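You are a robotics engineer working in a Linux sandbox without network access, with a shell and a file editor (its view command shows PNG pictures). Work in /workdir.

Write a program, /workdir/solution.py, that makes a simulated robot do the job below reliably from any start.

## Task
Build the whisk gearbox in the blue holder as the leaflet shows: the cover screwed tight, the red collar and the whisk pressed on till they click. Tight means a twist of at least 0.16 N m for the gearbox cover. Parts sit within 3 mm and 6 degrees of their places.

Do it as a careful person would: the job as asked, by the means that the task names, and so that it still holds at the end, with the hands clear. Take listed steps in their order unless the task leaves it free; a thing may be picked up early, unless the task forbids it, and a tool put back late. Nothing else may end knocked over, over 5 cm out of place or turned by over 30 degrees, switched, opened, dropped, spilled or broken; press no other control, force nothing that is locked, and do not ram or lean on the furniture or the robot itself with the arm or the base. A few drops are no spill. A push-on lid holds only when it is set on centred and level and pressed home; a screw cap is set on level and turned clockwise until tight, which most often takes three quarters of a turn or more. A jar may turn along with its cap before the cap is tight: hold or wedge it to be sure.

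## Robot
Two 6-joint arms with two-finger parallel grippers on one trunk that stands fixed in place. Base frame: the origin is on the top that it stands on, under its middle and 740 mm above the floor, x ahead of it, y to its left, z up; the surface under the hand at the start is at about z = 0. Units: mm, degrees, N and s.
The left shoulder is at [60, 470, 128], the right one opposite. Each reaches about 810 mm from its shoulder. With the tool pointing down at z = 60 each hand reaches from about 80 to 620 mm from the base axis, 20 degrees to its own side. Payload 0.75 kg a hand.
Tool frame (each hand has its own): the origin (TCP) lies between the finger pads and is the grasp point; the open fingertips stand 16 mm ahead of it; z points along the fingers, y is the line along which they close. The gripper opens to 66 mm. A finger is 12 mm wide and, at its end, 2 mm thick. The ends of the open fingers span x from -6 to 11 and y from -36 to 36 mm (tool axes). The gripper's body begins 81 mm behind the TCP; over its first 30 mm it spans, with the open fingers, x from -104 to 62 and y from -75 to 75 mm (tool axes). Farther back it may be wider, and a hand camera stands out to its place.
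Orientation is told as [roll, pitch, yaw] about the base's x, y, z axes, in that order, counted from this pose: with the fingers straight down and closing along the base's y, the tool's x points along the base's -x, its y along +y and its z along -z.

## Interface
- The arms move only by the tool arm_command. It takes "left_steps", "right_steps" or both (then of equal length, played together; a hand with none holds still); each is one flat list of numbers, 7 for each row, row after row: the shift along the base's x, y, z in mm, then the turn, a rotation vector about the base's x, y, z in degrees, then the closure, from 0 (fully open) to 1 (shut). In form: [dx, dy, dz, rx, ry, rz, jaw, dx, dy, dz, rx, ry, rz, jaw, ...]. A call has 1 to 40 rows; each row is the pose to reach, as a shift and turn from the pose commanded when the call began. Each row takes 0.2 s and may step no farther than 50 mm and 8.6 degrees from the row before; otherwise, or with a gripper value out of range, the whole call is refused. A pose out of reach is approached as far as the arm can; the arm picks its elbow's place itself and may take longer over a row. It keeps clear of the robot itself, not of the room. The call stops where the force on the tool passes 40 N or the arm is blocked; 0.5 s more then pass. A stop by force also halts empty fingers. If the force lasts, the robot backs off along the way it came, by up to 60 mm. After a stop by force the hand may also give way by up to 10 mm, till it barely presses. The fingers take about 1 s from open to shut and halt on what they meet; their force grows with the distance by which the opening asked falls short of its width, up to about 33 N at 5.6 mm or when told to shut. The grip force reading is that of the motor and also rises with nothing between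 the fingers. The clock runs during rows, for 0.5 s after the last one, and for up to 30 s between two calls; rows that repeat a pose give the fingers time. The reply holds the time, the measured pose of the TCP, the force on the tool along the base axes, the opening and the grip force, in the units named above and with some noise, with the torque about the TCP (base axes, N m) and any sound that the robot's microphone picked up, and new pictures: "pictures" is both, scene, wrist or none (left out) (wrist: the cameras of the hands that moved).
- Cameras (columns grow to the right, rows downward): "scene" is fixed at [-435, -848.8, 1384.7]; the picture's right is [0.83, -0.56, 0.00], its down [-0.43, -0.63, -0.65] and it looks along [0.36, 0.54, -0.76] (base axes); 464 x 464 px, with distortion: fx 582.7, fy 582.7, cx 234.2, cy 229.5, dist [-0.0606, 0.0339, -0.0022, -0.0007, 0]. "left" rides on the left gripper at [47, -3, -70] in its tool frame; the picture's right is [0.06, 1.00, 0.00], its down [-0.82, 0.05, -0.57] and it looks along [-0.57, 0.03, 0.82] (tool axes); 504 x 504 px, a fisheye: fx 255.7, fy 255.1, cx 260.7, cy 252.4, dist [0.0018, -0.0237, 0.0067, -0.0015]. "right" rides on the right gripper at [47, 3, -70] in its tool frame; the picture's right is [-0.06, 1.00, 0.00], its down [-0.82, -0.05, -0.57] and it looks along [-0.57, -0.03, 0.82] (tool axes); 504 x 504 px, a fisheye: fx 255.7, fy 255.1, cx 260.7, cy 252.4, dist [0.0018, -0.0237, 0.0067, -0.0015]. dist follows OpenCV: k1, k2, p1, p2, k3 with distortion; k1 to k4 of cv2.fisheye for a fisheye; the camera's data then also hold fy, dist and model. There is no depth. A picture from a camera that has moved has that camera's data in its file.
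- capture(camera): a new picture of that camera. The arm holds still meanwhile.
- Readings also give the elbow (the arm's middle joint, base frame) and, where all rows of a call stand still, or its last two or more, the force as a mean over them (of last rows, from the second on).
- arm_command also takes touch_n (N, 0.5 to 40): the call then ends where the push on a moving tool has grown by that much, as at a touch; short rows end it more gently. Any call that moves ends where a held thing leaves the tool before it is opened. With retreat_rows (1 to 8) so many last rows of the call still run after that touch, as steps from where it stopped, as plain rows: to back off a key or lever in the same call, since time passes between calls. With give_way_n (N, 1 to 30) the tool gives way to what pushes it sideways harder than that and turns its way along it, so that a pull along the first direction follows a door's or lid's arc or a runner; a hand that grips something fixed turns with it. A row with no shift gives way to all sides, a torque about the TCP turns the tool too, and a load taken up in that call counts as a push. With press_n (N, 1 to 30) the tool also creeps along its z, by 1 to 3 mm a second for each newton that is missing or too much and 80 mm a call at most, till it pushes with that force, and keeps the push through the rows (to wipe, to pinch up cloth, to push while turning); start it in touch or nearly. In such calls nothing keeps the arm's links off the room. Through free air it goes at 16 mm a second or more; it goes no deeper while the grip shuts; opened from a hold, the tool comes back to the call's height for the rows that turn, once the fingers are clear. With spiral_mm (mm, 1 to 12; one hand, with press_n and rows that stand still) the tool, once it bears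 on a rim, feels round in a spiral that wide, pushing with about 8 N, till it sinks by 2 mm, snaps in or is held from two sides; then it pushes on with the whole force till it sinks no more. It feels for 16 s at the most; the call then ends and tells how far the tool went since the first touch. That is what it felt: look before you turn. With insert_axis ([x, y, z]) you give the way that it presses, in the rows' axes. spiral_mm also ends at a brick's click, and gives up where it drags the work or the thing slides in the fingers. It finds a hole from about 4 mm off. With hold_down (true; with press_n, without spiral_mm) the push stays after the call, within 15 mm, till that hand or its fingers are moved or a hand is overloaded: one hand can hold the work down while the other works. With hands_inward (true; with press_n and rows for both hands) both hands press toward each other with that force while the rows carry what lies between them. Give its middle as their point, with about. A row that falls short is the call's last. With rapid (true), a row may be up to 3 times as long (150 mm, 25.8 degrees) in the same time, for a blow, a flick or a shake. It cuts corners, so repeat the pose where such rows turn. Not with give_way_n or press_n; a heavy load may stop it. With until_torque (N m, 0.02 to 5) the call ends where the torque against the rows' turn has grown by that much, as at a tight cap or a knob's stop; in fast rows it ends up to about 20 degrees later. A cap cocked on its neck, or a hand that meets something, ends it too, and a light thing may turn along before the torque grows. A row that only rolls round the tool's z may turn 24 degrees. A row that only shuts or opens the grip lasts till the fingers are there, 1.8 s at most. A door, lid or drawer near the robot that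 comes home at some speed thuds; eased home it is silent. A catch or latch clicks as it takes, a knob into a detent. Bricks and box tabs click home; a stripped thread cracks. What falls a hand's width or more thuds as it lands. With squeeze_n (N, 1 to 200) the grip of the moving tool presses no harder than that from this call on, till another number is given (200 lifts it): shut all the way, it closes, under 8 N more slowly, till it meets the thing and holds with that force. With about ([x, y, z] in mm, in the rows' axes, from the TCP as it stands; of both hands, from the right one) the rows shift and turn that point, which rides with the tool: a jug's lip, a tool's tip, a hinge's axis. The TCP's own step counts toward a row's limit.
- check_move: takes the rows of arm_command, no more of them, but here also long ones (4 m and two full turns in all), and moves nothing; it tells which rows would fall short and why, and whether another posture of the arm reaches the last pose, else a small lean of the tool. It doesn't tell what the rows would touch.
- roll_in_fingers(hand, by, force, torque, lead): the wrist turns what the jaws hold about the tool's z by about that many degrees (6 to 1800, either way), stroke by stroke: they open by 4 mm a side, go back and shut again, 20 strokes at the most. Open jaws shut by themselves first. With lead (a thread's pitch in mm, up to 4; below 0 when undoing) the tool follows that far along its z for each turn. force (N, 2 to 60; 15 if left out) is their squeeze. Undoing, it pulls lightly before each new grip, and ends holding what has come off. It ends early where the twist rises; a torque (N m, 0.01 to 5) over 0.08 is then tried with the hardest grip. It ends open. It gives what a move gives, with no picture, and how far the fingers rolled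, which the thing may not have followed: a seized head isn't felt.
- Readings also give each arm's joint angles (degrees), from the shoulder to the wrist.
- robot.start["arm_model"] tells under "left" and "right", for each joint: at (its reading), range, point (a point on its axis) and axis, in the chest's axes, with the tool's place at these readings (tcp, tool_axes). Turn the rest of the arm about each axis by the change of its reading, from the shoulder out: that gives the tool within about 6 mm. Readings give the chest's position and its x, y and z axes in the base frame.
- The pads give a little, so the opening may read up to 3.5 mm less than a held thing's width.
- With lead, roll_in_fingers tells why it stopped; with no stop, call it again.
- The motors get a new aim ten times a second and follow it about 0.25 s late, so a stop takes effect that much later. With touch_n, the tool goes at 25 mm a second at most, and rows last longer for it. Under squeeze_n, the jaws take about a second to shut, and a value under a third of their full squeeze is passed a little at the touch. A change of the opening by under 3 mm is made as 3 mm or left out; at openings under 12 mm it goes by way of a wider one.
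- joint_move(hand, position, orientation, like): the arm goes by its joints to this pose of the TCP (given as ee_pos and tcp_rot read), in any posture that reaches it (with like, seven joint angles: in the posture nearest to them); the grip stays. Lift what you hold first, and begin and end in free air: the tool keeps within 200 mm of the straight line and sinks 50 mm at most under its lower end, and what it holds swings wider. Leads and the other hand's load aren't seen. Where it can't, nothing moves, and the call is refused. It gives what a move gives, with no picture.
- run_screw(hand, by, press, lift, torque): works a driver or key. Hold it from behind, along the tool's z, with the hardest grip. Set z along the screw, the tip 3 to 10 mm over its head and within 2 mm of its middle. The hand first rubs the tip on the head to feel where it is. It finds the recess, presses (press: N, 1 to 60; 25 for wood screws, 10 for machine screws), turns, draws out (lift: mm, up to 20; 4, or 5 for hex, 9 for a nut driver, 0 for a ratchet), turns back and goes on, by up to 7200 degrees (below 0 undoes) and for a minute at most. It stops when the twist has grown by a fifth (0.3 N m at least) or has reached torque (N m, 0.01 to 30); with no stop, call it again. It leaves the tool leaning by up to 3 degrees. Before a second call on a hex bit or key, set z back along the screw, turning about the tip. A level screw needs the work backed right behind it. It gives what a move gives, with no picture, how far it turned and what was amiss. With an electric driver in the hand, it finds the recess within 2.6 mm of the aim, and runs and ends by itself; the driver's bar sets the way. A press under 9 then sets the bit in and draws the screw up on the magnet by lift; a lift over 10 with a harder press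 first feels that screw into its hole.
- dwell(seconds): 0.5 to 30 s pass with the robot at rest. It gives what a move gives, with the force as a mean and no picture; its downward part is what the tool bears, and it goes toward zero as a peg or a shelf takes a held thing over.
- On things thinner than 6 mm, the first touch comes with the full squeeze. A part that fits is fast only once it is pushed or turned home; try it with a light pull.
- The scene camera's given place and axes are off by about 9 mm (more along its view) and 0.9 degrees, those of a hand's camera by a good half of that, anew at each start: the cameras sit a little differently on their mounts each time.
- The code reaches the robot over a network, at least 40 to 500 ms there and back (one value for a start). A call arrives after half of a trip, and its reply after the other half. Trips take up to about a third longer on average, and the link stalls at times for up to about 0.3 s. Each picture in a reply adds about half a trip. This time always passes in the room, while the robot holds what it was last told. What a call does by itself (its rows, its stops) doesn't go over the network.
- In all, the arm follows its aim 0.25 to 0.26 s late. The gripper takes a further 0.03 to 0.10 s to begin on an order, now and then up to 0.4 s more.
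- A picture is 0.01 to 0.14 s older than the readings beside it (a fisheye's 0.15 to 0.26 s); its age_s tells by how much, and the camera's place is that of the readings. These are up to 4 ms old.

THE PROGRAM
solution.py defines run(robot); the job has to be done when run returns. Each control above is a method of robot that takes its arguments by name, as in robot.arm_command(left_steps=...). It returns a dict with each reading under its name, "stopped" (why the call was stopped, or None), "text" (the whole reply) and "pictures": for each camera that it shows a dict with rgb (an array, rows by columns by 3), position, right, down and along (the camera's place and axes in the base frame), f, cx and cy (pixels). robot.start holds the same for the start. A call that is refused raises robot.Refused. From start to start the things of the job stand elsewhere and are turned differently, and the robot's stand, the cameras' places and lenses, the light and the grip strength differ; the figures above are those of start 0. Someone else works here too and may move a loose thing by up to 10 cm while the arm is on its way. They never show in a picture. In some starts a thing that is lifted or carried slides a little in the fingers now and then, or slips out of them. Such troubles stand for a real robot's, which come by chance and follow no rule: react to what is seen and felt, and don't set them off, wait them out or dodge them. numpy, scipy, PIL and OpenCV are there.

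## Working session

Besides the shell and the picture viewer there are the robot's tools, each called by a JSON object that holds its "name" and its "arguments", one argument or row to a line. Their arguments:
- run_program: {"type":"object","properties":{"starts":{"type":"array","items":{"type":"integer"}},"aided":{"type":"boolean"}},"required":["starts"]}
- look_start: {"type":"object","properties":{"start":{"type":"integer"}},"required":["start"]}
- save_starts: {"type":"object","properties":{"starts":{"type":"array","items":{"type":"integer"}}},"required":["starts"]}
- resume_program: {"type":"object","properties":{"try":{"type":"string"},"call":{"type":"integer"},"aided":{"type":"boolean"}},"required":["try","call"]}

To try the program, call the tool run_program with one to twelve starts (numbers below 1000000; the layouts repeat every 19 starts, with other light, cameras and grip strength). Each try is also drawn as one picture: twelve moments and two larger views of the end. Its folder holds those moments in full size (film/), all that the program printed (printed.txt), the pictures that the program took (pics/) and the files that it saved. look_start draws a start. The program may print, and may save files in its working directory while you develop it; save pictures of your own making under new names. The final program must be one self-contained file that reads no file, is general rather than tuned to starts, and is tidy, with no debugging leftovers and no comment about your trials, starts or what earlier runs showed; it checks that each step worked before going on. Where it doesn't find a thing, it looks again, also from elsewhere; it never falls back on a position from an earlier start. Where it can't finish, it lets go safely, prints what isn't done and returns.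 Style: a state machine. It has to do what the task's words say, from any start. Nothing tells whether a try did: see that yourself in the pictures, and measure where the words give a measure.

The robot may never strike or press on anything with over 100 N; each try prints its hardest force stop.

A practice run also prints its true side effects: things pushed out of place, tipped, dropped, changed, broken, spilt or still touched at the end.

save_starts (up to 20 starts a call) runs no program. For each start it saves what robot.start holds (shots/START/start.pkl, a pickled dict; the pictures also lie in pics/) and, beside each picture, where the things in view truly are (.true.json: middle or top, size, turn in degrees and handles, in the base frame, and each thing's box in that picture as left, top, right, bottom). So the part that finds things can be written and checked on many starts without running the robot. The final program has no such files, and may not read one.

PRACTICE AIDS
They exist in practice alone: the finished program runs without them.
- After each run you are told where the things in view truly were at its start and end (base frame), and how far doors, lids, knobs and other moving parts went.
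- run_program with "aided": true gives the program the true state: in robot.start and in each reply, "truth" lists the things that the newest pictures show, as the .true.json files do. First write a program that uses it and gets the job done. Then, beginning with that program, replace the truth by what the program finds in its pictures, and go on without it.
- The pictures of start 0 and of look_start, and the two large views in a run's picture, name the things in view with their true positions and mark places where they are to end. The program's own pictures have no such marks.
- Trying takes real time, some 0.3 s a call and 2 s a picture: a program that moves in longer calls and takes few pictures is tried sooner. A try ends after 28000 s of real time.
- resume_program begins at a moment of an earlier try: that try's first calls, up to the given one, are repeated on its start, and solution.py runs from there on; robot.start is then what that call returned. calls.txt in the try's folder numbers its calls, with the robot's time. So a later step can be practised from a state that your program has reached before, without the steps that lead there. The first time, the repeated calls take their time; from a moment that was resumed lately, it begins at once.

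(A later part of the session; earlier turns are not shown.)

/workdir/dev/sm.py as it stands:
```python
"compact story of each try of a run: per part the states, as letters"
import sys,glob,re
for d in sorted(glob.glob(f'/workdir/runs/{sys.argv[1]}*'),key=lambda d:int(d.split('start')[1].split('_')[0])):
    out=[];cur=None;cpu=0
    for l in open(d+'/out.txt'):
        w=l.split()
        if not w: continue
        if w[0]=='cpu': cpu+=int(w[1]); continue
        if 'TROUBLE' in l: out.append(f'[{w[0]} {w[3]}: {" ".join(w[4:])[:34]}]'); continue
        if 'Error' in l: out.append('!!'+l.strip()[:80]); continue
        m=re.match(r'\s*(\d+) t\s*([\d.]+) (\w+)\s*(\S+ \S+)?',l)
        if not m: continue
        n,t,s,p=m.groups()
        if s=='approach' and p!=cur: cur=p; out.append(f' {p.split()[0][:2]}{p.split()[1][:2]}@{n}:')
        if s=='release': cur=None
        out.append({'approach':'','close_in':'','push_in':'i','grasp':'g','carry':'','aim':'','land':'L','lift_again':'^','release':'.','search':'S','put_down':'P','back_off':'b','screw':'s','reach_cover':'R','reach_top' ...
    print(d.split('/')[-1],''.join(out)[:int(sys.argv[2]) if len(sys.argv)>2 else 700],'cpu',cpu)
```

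{"name": "run_program", "arguments": {
  "starts": [57,39,41,43,47,54,56,42,48,49,50,51],
  "aided": true
}}

```text
start 57: the program ran to its end; ended at 1306 s after 590 calls; force stops 0; side effects: none; picture: runs/033_start57/film.png
truly, at the start (base frame, mm): brass pinion middle [438.0, 190.0, 9.0], turned 21.0 degrees; yellow bell gear middle [124.0, -207.0, 17.0], turned -64.0 degrees; pin deck middle [168.0, -297.0, 17.0], turned -64.0 degrees; spindle gear middle [210.0, -165.0, 24.0], turned -64.0 degrees; brass bush middle [348.0, 318.0, 9.0], turned -83.0 degrees; spindle bearing middle [356.0, 253.0, 8.0], turned -83.0 degrees; white planet gear middle [225.0, 303.0, 9.0], turned -83.0 degrees; black planet gear middle [287.0, 311.0, 9.0], turned -83.0 degrees; white planet gear middle [233.0, 239.0, 9.0], turned -83.0 degrees; black planet gear middle [294.0, 246.0, 9.0], turned -83.0 degrees; white planet gear middle [240.0, 174.0, 9.0], turned -83.0 degrees; black planet gear middle [302.0, 182.0, 9.0], turned -83.0 degrees; gearbox cover middle [254.0, -255.0, 38.0], turned -64.0 degrees; nose collar middle [364.0, 189.0, 9.0], turned -83.0 degrees; wire whisk middle [388.0, -30.0, 23.0], turned -51.0 degrees; whisk block middle [364.0, 13.0, 9.0], turned -98.0 degrees
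truly, at the end (base frame, mm): brass pinion middle [258.0, 23.0, 45.0], turned -176.0 degrees; yellow bell gear middle [420.0, -235.0, 13.0], turned 12.0 degrees; pin deck middle [168.0, -297.0, 17.0], turned -64.0 degrees; spindle gear middle [210.0, -165.0, 24.0], turned -64.0 degrees; brass bush middle [348.0, 318.0, 9.0], turned -83.0 degrees; spindle bearing middle [356.0, 253.0, 8.0], turned -83.0 degrees; white planet gear middle [244.0, -1.0, 41.0], turned -161.0 degrees; black planet gear middle [287.0, 311.0, 9.0], turned -83.0 degrees; white planet gear middle [244.0, 21.0, 41.0], turned -58.0 degrees; black planet gear middle [294.0, 246.0, 9.0], turned -83.0 degrees; white planet gear middle [263.0, 10.0, 41.0], turned -41.0 degrees; black planet gear middle [302.0, 181.0, 9.0], turned -83.0 degrees; gearbox cover middle [254.0, -255.0, 38.0], turned -64.0 degrees; nose collar middle [364.0, 189.0, 9.0], turned -83.0 degrees; wire whisk middle [388.0, -30.0, 23.0], turned -51.0 degrees; white gear tray middle [187.0, -232.0, 8.0], turned -64.0 degrees
Trouble: the brass pinion is not where it was seen
Trouble: the yellow bell gear does not go on
Trouble: the yellow bell gear does not go on
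Trouble: the yellow bell gear does not go on
Trouble: the yellow bell gear does not go on
Trouble: the yellow bell gear does not go on
Trouble: the yellow bell gear does not go on
Trouble: the yellow bell gear does not go on
Trouble: the yellow bell gear does not go on
Trouble: the yellow bell gear has tilted in the fingers
Trouble: the yellow bell gear has tilted in the fingers
Trouble: the yellow bell gear has tilted in the fingers
Trouble: the yellow bell gear does not go on
Trouble: the yellow bell gear does not go on
Trouble: the yellow bell gear has tilted in the fingers
Trouble: the yellow bell gear has tilted in the fingers
Not done: set the yellow bell gear, set the pin deck, set the black planet gear, set the black planet gear, set the black planet gear, set the spindle gear, set the brass bush, set the spindle bearing, set the gearbox cover, set the nose collar, set the wire whisk

start 39: the program ran to its end; ended at 838 s after 337 calls; force stops 0; side effects: none; picture: runs/033_start39/film.png
truly, at the start (base frame, mm): brass pinion middle [413.0, -211.0, 9.0], turned 154.0 degrees; yellow bell gear middle [208.0, -237.0, 17.0], turned -101.0 degrees; pin deck middle [188.0, -335.0, 17.0], turned -101.0 degrees; spindle gear middle [301.0, -255.0, 24.0], turned -101.0 degrees; brass bush middle [248.0, 237.0, 9.0], turned -123.0 degrees; spindle bearing middle [212.0, 183.0, 8.0], turned -123.0 degrees; white planet gear middle [144.0, 305.0, 9.0], turned -123.0 degrees; black planet gear middle [196.0, 271.0, 9.0], turned -123.0 degrees; white planet gear middle [108.0, 250.0, 9.0], turned -123.0 degrees; black planet gear middle [160.0, 216.0, 9.0], turned -123.0 degrees; white planet gear middle [73.0, 195.0, 9.0], turned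 -123.0 degrees; black planet gear middle [125.0, 162.0, 9.0], turned -123.0 degrees; gearbox cover middle [282.0, -353.0, 38.0], turned -101.0 degrees; nose collar middle [177.0, 128.0, 9.0], turned -123.0 degrees; wire whisk middle [291.0, -158.0, 15.0], turned -104.0 degrees; whisk block middle [325.0, -40.0, 9.0], turned -90.0 degrees
truly, at the end (base frame, mm): spindle gear middle [200.0, -39.0, 73.0], turned -114.0 degrees; gearbox cover middle [200.0, -40.0, 60.0], turned -53.0 degrees; nose collar middle [200.0, -40.0, 91.0], turned -77.0 degrees; wire whisk middle [200.0, -40.0, 151.0], turned -162.0 degrees; white gear tray middle [242.0, -294.0, 8.0], turned -101.0 degrees; blue gear tray middle [160.0, 216.0, 8.0], turned -123.0 degrees; gear base middle [200.0, -40.0, 26.0], turned -88.0 degrees; whisk block middle [325.0, -40.0, 9.0], turned -90.0 degrees; leaflet middle [568.0, -61.0, 133.0], turned -81.0 degrees
Trouble: the pin deck is not where it was seen
The gearbox is built.

start 41: the program ran to its end; ended at 956 s after 384 calls; force stops 1, the hardest at 41 N; side effects: none; picture: runs/033_start41/film.png
truly, at the start (base frame, mm): brass pinion middle [322.0, -48.0, 9.0], turned -71.0 degrees; yellow bell gear middle [194.0, -212.0, 17.0], turned -87.0 degrees; pin deck middle [199.0, -312.0, 17.0], turned -87.0 degrees; spindle gear middle [289.0, -207.0, 24.0], turned -87.0 degrees; brass bush middle [315.0, 363.0, 9.0], turned -82.0 degrees; spindle bearing middle [324.0, 299.0, 8.0], turned -82.0 degrees; white planet gear middle [192.0, 347.0, 9.0], turned -82.0 degrees; black planet gear middle [254.0, 355.0, 9.0], turned -82.0 degrees; white planet gear middle [201.0, 282.0, 9.0], turned -82.0 degrees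; black planet gear middle [262.0, 290.0, 9.0], turned -82.0 degrees; white planet gear middle [209.0, 218.0, 9.0], turned -82.0 degrees; black planet gear middle [271.0, 226.0, 9.0], turned -82.0 degrees; gearbox cover middle [294.0, -307.0, 38.0], turned -87.0 degrees; nose collar middle [332.0, 234.0, 9.0], turned -82.0 degrees; wire whisk middle [298.0, 116.0, 15.0], turned -125.0 degrees; whisk block middle [375.0, 10.0, 9.0], turned -90.0 degrees
truly, at the end (base frame, mm): gearbox cover middle [250.0, 10.0, 60.0], turned -57.0 degrees; nose collar middle [250.0, 10.0, 91.0], turned -79.0 degrees; wire whisk middle [252.0, 10.0, 151.0], turned 60.0 degrees; blue gear tray middle [262.0, 290.0, 8.0], turned -82.0 degrees; white gear tray middle [241.0, -260.0, 8.0], turned -87.0 degrees; gear base middle [250.0, 10.0, 26.0], turned -90.0 degrees; whisk block middle [375.0, 10.0, 9.0], turned -90.0 degrees; leaflet middle [564.0, -39.0, 133.0], turned -96.0 degrees
Trouble: stopped in row 10 (left hand): the force on the tool passed its limit at 41 N (the readings are from after the stop); the commanded pose is now the measured one
Trouble: the nose collar does not click
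Trouble: the wire whisk is not where it was seen
The gearbox is built.

start 43: the program ran to its end; ended at 904 s after 358 calls; force stops 0; side effects: none; picture: runs/033_start43/film.png
truly, at the start (base frame, mm): brass pinion middle [461.0, 98.0, 9.0], turned 29.0 degrees; yellow bell gear middle [188.0, -182.0, 17.0], turned -109.0 degrees; pin deck middle [156.0, -276.0, 17.0], turned -109.0 degrees; spindle gear middle [278.0, -212.0, 24.0], turned -109.0 degrees; brass bush middle [217.0, 325.0, 9.0], turned -72.0 degrees; spindle bearing middle [237.0, 263.0, 8.0], turned -72.0 degrees; white planet gear middle [99.0, 286.0, 9.0], turned -72.0 degrees; black planet gear middle [158.0, 306.0, 9.0], turned -72.0 degrees; white planet gear middle [119.0, 225.0, 9.0], turned -72.0 degrees; black planet gear middle [178.0, 244.0, 9.0], turned -72.0 degrees; white planet gear middle [140.0, 163.0, 9.0], turned -72.0 degrees; black planet gear middle [199.0, 182.0, 9.0], turned -72.0 degrees; gearbox cover middle [246.0, -307.0, 38.0], turned -109.0 degrees; nose collar middle [257.0, 201.0, 9.0], turned -72.0 degrees; wire whisk middle [347.0, -44.0, 24.0], turned 61.0 degrees; whisk block middle [375.0, 10.0, 9.0], turned -90.0 degrees
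truly, at the end (base frame, mm): spindle gear middle [250.0, 10.0, 73.0], turned -80.0 degrees; gearbox cover middle [250.0, 10.0, 60.0], turned -96.0 degrees; nose collar middle [250.0, 10.0, 91.0], turned -58.0 degrees; wire whisk middle [252.0, 11.0, 151.0], turned -14.0 degrees; white gear tray middle [215.0, -243.0, 8.0], turned -109.0 degrees; blue gear tray middle [178.0, 244.0, 8.0], turned -72.0 degrees; gear base middle [250.0, 10.0, 26.0], turned -92.0 degrees; whisk block middle [375.0, 10.0, 9.0], turned -90.0 degrees
Trouble: stopped in row 3 (right hand): the held thing left the tool; the commanded pose is now the measured one
Trouble: stopped in row 5 (right hand): the held thing left the tool; the commanded pose is now the measured one
The gearbox is built.

start 47: the program ran to its end; ended at 897 s after 341 calls; force stops 0; side effects: none; picture: runs/033_start47/film.png
truly, at the start (base frame, mm): brass pinion middle [157.0, 64.0, 9.0], turned 10.0 degrees; yellow bell gear middle [159.0, -164.0, 17.0], turned -112.0 degrees; pin deck middle [122.0, -257.0, 17.0], turned -112.0 degrees; spindle gear middle [247.0, -199.0, 24.0], turned -112.0 degrees; brass bush middle [394.0, 327.0, 9.0], turned -105.0 degrees; spindle bearing middle [377.0, 264.0, 8.0], turned -105.0 degrees; white planet gear middle [274.0, 360.0, 9.0], turned -105.0 degrees; black planet gear middle [334.0, 343.0, 9.0], turned -105.0 degrees; white planet gear middle [257.0, 297.0, 9.0], turned -105.0 degrees; black planet gear middle [317.0, 281.0, 9.0], turned -105.0 degrees; white planet gear middle [240.0, 234.0, 9.0], turned -105.0 degrees; black planet gear middle [299.0, 218.0, 9.0], turned -105.0 degrees; gearbox cover middle [210.0, -292.0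, 38.0], turned -112.0 degrees; nose collar middle [359.0, 201.0, 9.0], turned -105.0 degrees; wire whisk middle [401.0, 27.0, 23.0], turned -23.0 degrees; blue gear tray middle [317.0, 281.0, 8.0], turned -105.0 degrees
truly, at the end (base frame, mm): gearbox cover middle [250.0, 10.0, 60.0], turned -113.0 degrees; nose collar middle [250.0, 10.0, 91.0], turned -166.0 degrees; wire whisk middle [252.0, 9.0, 151.0], turned 25.0 degrees; blue gear tray middle [317.0, 281.0, 8.0], turned -105.0 degrees; white gear tray middle [182.0, -227.0, 8.0], turned -112.0 degrees; gear base middle [250.0, 10.0, 26.0], turned -90.0 degrees; whisk block middle [348.0, 20.0, 9.0], turned -84.0 degrees
Trouble: stopped in row 3 (left hand): the held thing left the tool; the commanded pose is now the measured one
The gearbox is built.

start 54: the program ran to its end; ended at 1032 s after 384 calls; force stops 0; side effects: none; picture: runs/033_start54/film.png
truly, at the start (base frame, mm): brass pinion middle [361.0, 7.0, 9.0], turned -162.0 degrees; yellow bell gear middle [210.0, -307.0, 17.0], turned -74.0 degrees; pin deck middle [238.0, -403.0, 17.0], turned -74.0 degrees; spindle gear middle [301.0, -280.0, 24.0], turned -74.0 degrees; brass bush middle [292.0, 241.0, 9.0], turned -99.0 degrees; spindle bearing middle [282.0, 177.0, 8.0], turned -99.0 degrees; white planet gear middle [169.0, 261.0, 9.0], turned -99.0 degrees; black planet gear middle [230.0, 251.0, 9.0], turned -99.0 degrees; white planet gear middle [159.0, 196.0, 9.0], turned -99.0 degrees; black planet gear middle [220.0, 187.0, 9.0], turned -99.0 degrees; white planet gear middle [149.0, 132.0, 9.0], turned -99.0 degrees; black planet gear middle [210.0, 123.0, 9.0], turned -99.0 degrees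; gearbox cover middle [329.0, -376.0, 38.0], turned -74.0 degrees; nose collar middle [272.0, 113.0, 9.0], turned -99.0 degrees; wire whisk middle [346.0, -132.0, 24.0], turned 138.0 degrees; whisk block middle [375.0, -90.0, 9.0], turned -90.0 degrees
truly, at the end (base frame, mm): yellow bell gear middle [251.0, -89.0, 49.0], turned -101.0 degrees; pin deck middle [140.0, -278.0, 24.0], turned -71.0 degrees; spindle gear middle [302.0, -280.0, 24.0], turned -74.0 degrees; brass bush middle [292.0, 241.0, 9.0], turned -99.0 degrees; spindle bearing middle [281.0, 177.0, 8.0], turned -99.0 degrees; black planet gear middle [230.0, 251.0, 9.0], turned -99.0 degrees; black planet gear middle [220.0, 187.0, 9.0], turned -99.0 degrees; black planet gear middle [210.0, 122.0, 9.0], turned -99.0 degrees; gearbox cover middle [329.0, -376.0, 38.0], turned -74.0 degrees; nose collar middle [271.0, 113.0, 9.0], turned -99.0 degrees; wire whisk middle [346.0, -132.0, 24.0], turned 138.0 degrees; white gear tray middle [267.0, -342.0, 8.0], turned -74.0 degrees; blue gear tray middle [220.0, 187.0, 8.0], turned -99.0 degrees; gear base middle [250.0, -89.0, 26.0], turned -90.0 degrees; whisk block middle [375.0, -90.0, 9.0], turned -90.0 degrees
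Trouble: the pin deck does not go on
Trouble: the pin deck is not where it was seen
Trouble: the pin deck is not where it was seen
Trouble: the pin deck is not where it was seen
Trouble: the pin deck is not where it was seen
Trouble: the pin deck is not clearly to be seen anywhere
Trouble: the pin deck is not where it was seen
Trouble: the pin deck is not clearly to be seen anywhere
Trouble: the pin deck is not clearly to be seen anywhere
Not done: set the pin deck, set the black planet gear, set the black planet gear, set the black planet gear, set the spindle gear, set the brass bush, set the spindle bearing, set the gearbox cover, set the nose collar, set the wire whisk

start 56: the program ran to its end; ended at 831 s after 357 calls; force stops 0; side effects: none; picture: runs/033_start56/film.png
truly, at the start (base frame, mm): brass pinion middle [311.0, 58.0, 9.0], turned 28.0 degrees; yellow bell gear middle [114.0, -176.0, 17.0], turned -103.0 degrees; pin deck middle [92.0, -274.0, 17.0], turned -103.0 degrees; spindle gear middle [207.0, -197.0, 24.0], turned -103.0 degrees; brass bush middle [261.0, 297.0, 9.0], turned -84.0 degrees; spindle bearing middle [267.0, 232.0, 8.0], turned -84.0 degrees; white planet gear middle [137.0, 285.0, 9.0], turned -84.0 degrees; black planet gear middle [199.0, 291.0, 9.0], turned -84.0 degrees; white planet gear middle [144.0, 220.0, 9.0], turned -84.0 degrees; black planet gear middle [205.0, 226.0, 9.0], turned -84.0 degrees; white planet gear middle [150.0, 155.0, 9.0], turned -84.0 degrees; black planet gear middle [212.0, 161.0, 9.0], turned -84.0 degrees; gearbox cover middle [185.0, -295.0, 38.0], turned -103.0 degrees; nose collar middle [273.0, 167.0, 9.0], turned -84.0 degrees; wire whisk middle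 [211.0, -14.0, 15.0], turned -179.0 degrees; leaflet middle [484.0, 25.0, 133.0], turned -103.0 degrees
truly, at the end (base frame, mm): gearbox cover middle [150.0, 10.0, 60.0], turned -150.0 degrees; nose collar middle [150.0, 10.0, 91.0], turned -86.0 degrees; wire whisk middle [149.0, 9.0, 152.0], turned -106.0 degrees; blue gear tray middle [205.0, 226.0, 8.0], turned -84.0 degrees; white gear tray middle [147.0, -235.0, 8.0], turned -103.0 degrees; whisk block middle [275.0, 10.0, 9.0], turned -90.0 degrees; gear base middle [150.0, 10.0, 26.0], turned -91.0 degrees; leaflet middle [484.0, 25.0, 133.0], turned -103.0 degrees
Trouble: stopped in row 3 (left hand): the held thing left the tool; the commanded pose is now the measured one
The gearbox is built.

start 42: the program ran to its end; ended at 939 s after 384 calls; force stops 0; side effects: none; picture: runs/033_start42/film.png
truly, at the start (base frame, mm): brass pinion middle [225.0, -57.0, 9.0], turned 141.0 degrees; yellow bell gear middle [171.0, -209.0, 17.0], turned -100.0 degrees; pin deck middle [153.0, -308.0, 17.0], turned -100.0 degrees; spindle gear middle [265.0, -226.0, 24.0], turned -100.0 degrees; brass bush middle [324.0, 286.0, 9.0], turned -98.0 degrees; spindle bearing middle [316.0, 222.0, 8.0], turned -98.0 degrees; white planet gear middle [202.0, 302.0, 9.0], turned -98.0 degrees; black planet gear middle [263.0, 294.0, 9.0], turned -98.0 degrees; white planet gear middle [193.0, 238.0, 9.0], turned -98.0 degrees; black planet gear middle [254.0, 230.0, 9.0], turned -98.0 degrees; white planet gear middle [184.0, 174.0, 9.0], turned -98.0 degrees; black planet gear middle [246.0, 165.0, 9.0], turned -98.0 degrees; gearbox cover middle [247.0, -325.0, 38.0], turned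 -100.0 degrees; nose collar middle [307.0, 157.0, 9.0], turned -98.0 degrees; wire whisk middle [284.0, -37.0, 24.0], turned 18.0 degrees; whisk block middle [251.0, -18.0, 9.0], turned -88.0 degrees
truly, at the end (base frame, mm): gearbox cover middle [150.0, 10.0, 60.0], turned -89.0 degrees; nose collar middle [150.0, 10.0, 91.0], turned -9.0 degrees; wire whisk middle [150.0, 10.0, 151.0], turned 6.0 degrees; white gear tray middle [206.0, -267.0, 8.0], turned -100.0 degrees; blue gear tray middle [254.0, 230.0, 8.0], turned -98.0 degrees; whisk block middle [251.0, -18.0, 9.0], turned -88.0 degrees; gear base middle [150.0, 10.0, 26.0], turned -90.0 degrees; leaflet middle [520.0, -33.0, 133.0], turned -81.0 degrees
Trouble: something is in the way of the hand
The gearbox is built.

start 48: the program ran to its end; ended at 1226 s after 503 calls; force stops 0; side effects: gb base tipped; picture: runs/033_start48/film.png
truly, at the start (base frame, mm): brass pinion middle [450.0, 160.0, 9.0], turned -124.0 degrees; yellow bell gear middle [243.0, -200.0, 17.0], turned -84.0 degrees; pin deck middle [252.0, -300.0, 17.0], turned -84.0 degrees; spindle gear middle [337.0, -191.0, 24.0], turned -84.0 degrees; brass bush middle [358.0, 339.0, 9.0], turned -82.0 degrees; spindle bearing middle [368.0, 275.0, 8.0], turned -82.0 degrees; white planet gear middle [236.0, 321.0, 9.0], turned -82.0 degrees; black planet gear middle [297.0, 330.0, 9.0], turned -82.0 degrees; white planet gear middle [245.0, 257.0, 9.0], turned -82.0 degrees; black planet gear middle [306.0, 266.0, 9.0], turned -82.0 degrees; white planet gear middle [254.0, 193.0, 9.0], turned -82.0 degrees; black planet gear middle [315.0, 201.0, 9.0], turned -82.0 degrees; gearbox cover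 middle [347.0, -290.0, 38.0], turned -84.0 degrees; nose collar middle [377.0, 210.0, 9.0], turned -82.0 degrees; wire whisk middle [405.0, 2.0, 24.0], turned -40.0 degrees; blue gear tray middle [306.0, 266.0, 8.0], turned -82.0 degrees
truly, at the end (base frame, mm): spindle gear middle [153.0, 219.0, 28.0], turned -4.0 degrees; gearbox cover middle [153.0, 232.0, 29.0], turned -2.0 degrees; nose collar middle [152.0, 201.0, 29.0], turned -2.0 degrees; wire whisk middle [145.0, 133.0, 23.0], turned -19.0 degrees; gear base middle [155.0, 266.0, 29.0], turned -2.0 degrees; blue gear tray middle [306.0, 266.0, 8.0], turned -82.0 degrees; white gear tray middle [292.0, -245.0, 8.0], turned -84.0 degrees; whisk block middle [370.0, 31.0, 9.0], turned -104.0 degrees
Trouble: the white planet gear does not go on
Trouble: the wire whisk does not go on
Trouble: the fingers shut to 9 mm on the wire whisk
Trouble: the fingers shut to 8 mm on the wire whisk
Trouble: no hand can take the wire whisk
Trouble: the fingers shut to 9 mm on the wire whisk
Trouble: no hand can take the wire whisk
Trouble: the fingers shut to 8 mm on the wire whisk
Trouble: no hand can take the wire whisk
Trouble: no hand can take the wire whisk
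Trouble: no hand can take the wire whisk
Trouble: no hand can take the wire whisk
Trouble: the fingers shut to 9 mm on the wire whisk
Trouble: no hand can take the wire whisk
Trouble: no hand can take the wire whisk
Trouble: no hand can take the wire whisk
Not done: set the wire whisk

start 49: the program ran to its end; ended at 858 s after 335 calls; force stops 0; side effects: none; picture: runs/033_start49/film.png
truly, at the start (base frame, mm): brass pinion middle [108.0, -7.0, 9.0], turned -52.0 degrees; yellow bell gear middle [259.0, -161.0, 17.0], turned -91.0 degrees; pin deck middle [257.0, -261.0, 17.0], turned -91.0 degrees; spindle gear middle [354.0, -162.0, 24.0], turned -91.0 degrees; brass bush middle [350.0, 323.0, 9.0], turned -91.0 degrees; spindle bearing middle [348.0, 258.0, 8.0], turned -91.0 degrees; white planet gear middle [226.0, 326.0, 9.0], turned -91.0 degrees; black planet gear middle [288.0, 325.0, 9.0], turned -91.0 degrees; white planet gear middle [224.0, 262.0, 9.0], turned -91.0 degrees; black planet gear middle [286.0, 260.0, 9.0], turned -91.0 degrees; white planet gear middle [222.0, 197.0, 9.0], turned -91.0 degrees; black planet gear middle [284.0, 195.0, 9.0], turned -91.0 degrees; gearbox cover middle [353.0, -262.0, 38.0], turned -91.0 degrees; nose collar middle [346.0, 193.0, 9.0], turned -91.0 degrees; wire whisk middle [331.0, -32.0, 77.0], turned -97.0 degrees; whisk block middle [336.0, 7.0, 9.0], turned -97.0 degrees
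truly, at the end (base frame, mm): gearbox cover middle [250.0, 10.0, 60.0], turned -61.0 degrees; nose collar middle [250.0, 10.0, 91.0], turned -106.0 degrees; wire whisk middle [251.0, 9.0, 151.0], turned -80.0 degrees; blue gear tray middle [286.0, 260.0, 8.0], turned -91.0 degrees; white gear tray middle [303.0, -212.0, 8.0], turned -91.0 degrees; gear base middle [250.0, 10.0, 26.0], turned -91.0 degrees; whisk block middle [335.0, 8.0, 9.0], turned -97.0 degrees; leaflet middle [564.0, -81.0, 133.0], turned -92.0 degrees
Trouble: stopped in row 3 (left hand): the held thing left the tool; the commanded pose is now the measured one
The gearbox is built.

start 50: the program ran to its end; ended at 897 s after 364 calls; force stops 0; side effects: none; picture: runs/033_start50/film.png
truly, at the start (base frame, mm): brass pinion middle [425.0, 264.0, 9.0], turned -111.0 degrees; yellow bell gear middle [241.0, -157.0, 17.0], turned -100.0 degrees; pin deck middle [224.0, -256.0, 17.0], turned -100.0 degrees; spindle gear middle [335.0, -173.0, 24.0], turned -100.0 degrees; brass bush middle [324.0, 387.0, 9.0], turned -82.0 degrees; spindle bearing middle [334.0, 322.0, 8.0], turned -82.0 degrees; white planet gear middle [201.0, 368.0, 9.0], turned -82.0 degrees; black planet gear middle [263.0, 378.0, 9.0], turned -82.0 degrees; white planet gear middle [211.0, 304.0, 9.0], turned -82.0 degrees; black planet gear middle [272.0, 313.0, 9.0], turned -82.0 degrees; white planet gear middle [220.0, 240.0, 9.0], turned -82.0 degrees; black planet gear middle [282.0, 249.0, 9.0], turned -82.0 degrees; gearbox cover middle [318.0, -272.0, 38.0], turned -100.0 degrees; nose collar middle [343.0, 258.0, 9.0], turned -82.0 degrees; wire whisk middle [359.0, 43.0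, 23.0], turned 156.0 degrees; gear base middle [250.0, 60.0, 26.0], turned -90.0 degrees
truly, at the end (base frame, mm): gearbox cover middle [250.0, 60.0, 60.0], turned -84.0 degrees; nose collar middle [250.0, 60.0, 91.0], turned -95.0 degrees; wire whisk middle [249.0, 59.0, 151.0], turned 45.0 degrees; blue gear tray middle [272.0, 313.0, 8.0], turned -82.0 degrees; white gear tray middle [277.0, -214.0, 8.0], turned -100.0 degrees; gear base middle [250.0, 60.0, 26.0], turned -90.0 degrees; whisk block middle [398.0, 52.0, 9.0], turned -94.0 degrees
The gearbox is built.

start 51: the program ran to its end; ended at 905 s after 335 calls; force stops 0; side effects: none; picture: runs/033_start51/film.png
truly, at the start (base frame, mm): brass pinion middle [444.0, -14.0, 9.0], turned -167.0 degrees; yellow bell gear middle [148.0, -212.0, 17.0], turned -70.0 degrees; pin deck middle [182.0, -306.0, 17.0], turned -70.0 degrees; spindle gear middle [238.0, -180.0, 24.0], turned -70.0 degrees; brass bush middle [306.0, 318.0, 9.0], turned -109.0 degrees; spindle bearing middle [285.0, 257.0, 8.0], turned -109.0 degrees; white planet gear middle [189.0, 359.0, 9.0], turned -109.0 degrees; black planet gear middle [247.0, 338.0, 9.0], turned -109.0 degrees; white planet gear middle [168.0, 297.0, 9.0], turned -109.0 degrees; black planet gear middle [226.0, 277.0, 9.0], turned -109.0 degrees; white planet gear middle [146.0, 236.0, 9.0], turned -109.0 degrees; black planet gear middle [205.0, 215.0, 9.0], turned -109.0 degrees; gearbox cover middle [271.0, -274.0, 38.0], turned -70.0 degrees; nose collar middle [264.0, 195.0, 9.0], turned -109.0 degrees; wire whisk middle [425.0, -173.0, 15.0], turned 38.0 degrees; gear base middle [250.0, 10.0, 26.0], turned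 -90.0 degrees
truly, at the end (base frame, mm): spindle gear middle [250.0, 11.0, 73.0], turned -69.0 degrees; gearbox cover middle [250.0, 10.0, 60.0], turned -40.0 degrees; nose collar middle [250.0, 10.0, 91.0], turned -154.0 degrees; wire whisk middle [249.0, 13.0, 151.0], turned -53.0 degrees; blue gear tray middle [226.0, 277.0, 8.0], turned -109.0 degrees; white gear tray middle [207.0, -244.0, 8.0], turned -70.0 degrees; gear base middle [250.0, 10.0, 26.0], turned -90.0 degrees; whisk block middle [375.0, 10.0, 9.0], turned -90.0 degrees; leaflet middle [587.0, 63.0, 133.0], turned -91.0 degrees
The gearbox is built.
```

```bash
cd /workdir; ls; ls runs | tail -30; wc -l src/*.py; python dev/sm.py 033 | head -150
```

```text
__pycache__
dev
moves.txt
pics
runs
shots
solution.py
src
start0
v
031_start1
031_start11
031_start17
031_start2
031_start3
031_start4
032_start10
032_start11
032_start12
032_start13
032_start14
032_start15
032_start17
032_start2
032_start4
032_start6
032_start7
032_start8
033_start39
033_start41
033_start42
033_start43
033_start47
033_start48
033_start49
033_start50
033_start51
033_start54
033_start56
033_start57
   190 src/10_geometry.py
   211 src/20_camera.py
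   239 src/30_calibration.py
   217 src/40_arm.py
    66 src/45_map.py
   288 src/50_parts.py
    74 src/55_kit.py
   213 src/60_bench.py
   482 src/70_build.py
  1980 total
033_start39  brpi@28:gL. whpl@43:gL. whpl@58:gL. whpl@73:gL. yebe@92:gL.[109 approach: the pin deck is not where it was s]b pide@110:SgL. blpl@130:gL. blpl@145:gL. blpl@160:gL. spge@182:gL. brbu@199:gL. spbe@213:gL. geco@228:gL.Rssssssss noco@288:gL.Tp wiwh@312:gLi.TpF cpu 64
033_start41  brpi@22:gL^L. whpl@43:gL. whpl@57:gL. whpl@74:gL. yebe@91:gL. pide@106:gL. blpl@121:gL. blpl@136:gL. blpl@154:gL. spge@173:gL. spge@184:S brbu@212:gL. spbe@230:gL. geco@251:gL.Rsssssss noco@308:gL.T[331 press: stopped in row 10 (left hand): the]bT[342 press: the nose collar does not click]bTp[352 approach: the wire whisk is not where it was]b wiwh@353:SgLi.TpF cpu 84
033_start42  wiwh@22:gP brpi@34:[37 grasp: something is in the way of the han]bSgPgL. whpl@70:gL. whpl@85:gL. whpl@101:gL. yebe@124:gL. pide@140:gL. blpl@158:gL. blpl@171:gL. blpl@189:gL. spge@206:gL. brbu@223:gL. spbe@238:gL. geco@256:gL^L.Rssssssssss noco@336:gL.Tp wiwh@359:gLi.TpF cpu 49
033_start43  brpi@24:gL. whpl@38:gL. whpl@54:gL. whpl@73:gL. yebe@89:gL. pide@105:gL. blpl@123:gL. blpl@137:gL. blpl@153:gL. spge@169:gL. spge@183:S brbu@209:gL. spbe@224:gL. geco@239:gL.Rsssssss noco@293:gL.Tp wiwh@317:gLi.T[338 press: stopped in row 3 (right hand): the]bT[346 press: stopped in row 5 (right hand): the]bTpF cpu 82
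033_start47  brpi@24:gL. whpl@38:gL. whpl@53:gL. whpl@68:gL. yebe@84:gL. pide@100:gL. blpl@118:gL. blpl@132:gL. blpl@148:gL^L^L. spge@176:gL. brbu@193:gL. spbe@206:gL. geco@222:gL.Rsssssss noco@277:gL.Tp wiwh@297:gLi^Li.T[327 press: stopped in row 3 (left hand): the ]bTpF cpu 49
033_start48  brpi@24:gL. whpl@43:gL. whpl@57:gL. whpl@72:gL^L^L^L^L[100 lift_again: the white planet gear does not go ]bPgL^L^L. yebe@138:gL. pide@153:gL. blpl@168:gL. blpl@182:gL. blpl@203:gL. spge@222:gL. brbu@239:gL. spbe@256:gL. geco@273:gL^L.Rsssssss noco@335:gL.Tp wiwh@358:gLi^^^^[381 lift_again: the wire whisk does not go on]bP[394 grasp: the fingers shut to 9 mm on the wi]bS[405 grasp: the fingers shut to 8 mm on the wi]bS[411 approach: no hand can take the wire whisk]bS[421 grasp: the fingers shut to 9 mm on the wi]bS[427 approach: no hand can take the wire whisk]bS[439 grasp: the fingers shut to 8 mm on the wi]bS[447 approach: no hand can take the wire whisk]bS[450 approach: no hand can take t cpu 155
033_start49  wiwh@24:gP brpi@38:gL. whpl@53:gL. whpl@67:gL. whpl@81:gL. yebe@99:gL. pide@112:gL. blpl@128:gL. blpl@144:gL. blpl@159:gL. spge@175:gL. brbu@190:gL. spbe@206:gL. geco@223:gL.Rsssssss noco@281:gL.Tp wiwh@302:gLi.T[321 press: stopped in row 3 (left hand): the ]bTpF cpu 50
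033_start50  brpi@24:gL. whpl@37:gL. whpl@54:gL. whpl@69:gL. yebe@85:gL. pide@99:gL. blpl@121:gL. blpl@135:gL. blpl@150:gL^L^L. spge@182:gL^L. spge@199:S brbu@225:gL. spbe@239:gL. geco@258:gL.Rsssssss noco@315:gL.Tp wiwh@336:gLi.TpF cpu 84
033_start51  brpi@24:g^L^L. whpl@51:gL. whpl@65:gL. whpl@80:gL. yebe@96:gL. pide@111:gL. blpl@128:gL. blpl@141:gL. blpl@156:gL. spge@172:gL. brbu@188:gL. spbe@203:gL. geco@221:gL.Rsssssss noco@277:gL.Tp wiwh@301:gL^Li.TpF cpu 51
033_start54  brpi@22:gL. whpl@39:gL. whpl@66:gL. whpl@86:gL^^L. yebe@113:gL. pide@131:gL^L^L^L^L[167 lift_again: the pin deck does not go on]bP[176 approach: the pin deck is not where it was s]bS[185 approach: the pin deck is not where it was s]bS[202 approach: the pin deck is not where it was s]bS[243 approach: the pin deck is not where it was s]b[278 search: the pin deck is not clearly to be ]bS[289 approach: the pin deck is not where it was s]b[334 search: the pin deck is not clearly to be ]b[379 search: the pin deck is not clearly to be ]F cpu 258
033_start56  brpi@24:gL. whpl@40:gL. whpl@57:gL. whpl@73:gL. yebe@94:gL. pide@107:gL. blpl@124:gL. blpl@138:gL. blpl@153:gL. spge@173:gL. brbu@190:gL. spbe@209:gL. geco@228:gL.Rssssssssss noco@300:gL.Tp wiwh@322:gLi.T[345 press: stopped in row 3 (left hand): the ]bTpF cpu 48
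033_start57 [24 approach: the brass pinion is not where it w]b brpi@25:Sg^L. whpl@44:gL. whpl@60:gL. whpl@79:gL. yebe@95:gL^L^L^L^L[129 lift_again: the yellow bell gear does not go o]bPgL^L^L^L^L[166 lift_again: the yellow bell gear does not go o]bPgL^L^L^L^L[203 lift_again: the yellow bell gear does not go o]bPgL^L^^L^L[242 lift_again: the yellow bell gear does not go o]bPgL^L^L^L^L[283 lift_again: the yellow bell gear does not go o]bPgL^L^L^L^L[324 lift_again: the yellow bell gear does not go o]bPgL^L^L^L^L[360 lift_again: the yellow bell gear does not go o]bPgL^L^L^L^L[396 lift_again: the yellow bell gear does not go o]bPgL^[414 aim: the yellow bell gear has tilted in]bPgL^[431 aim: the yellow bell g cpu 49
```

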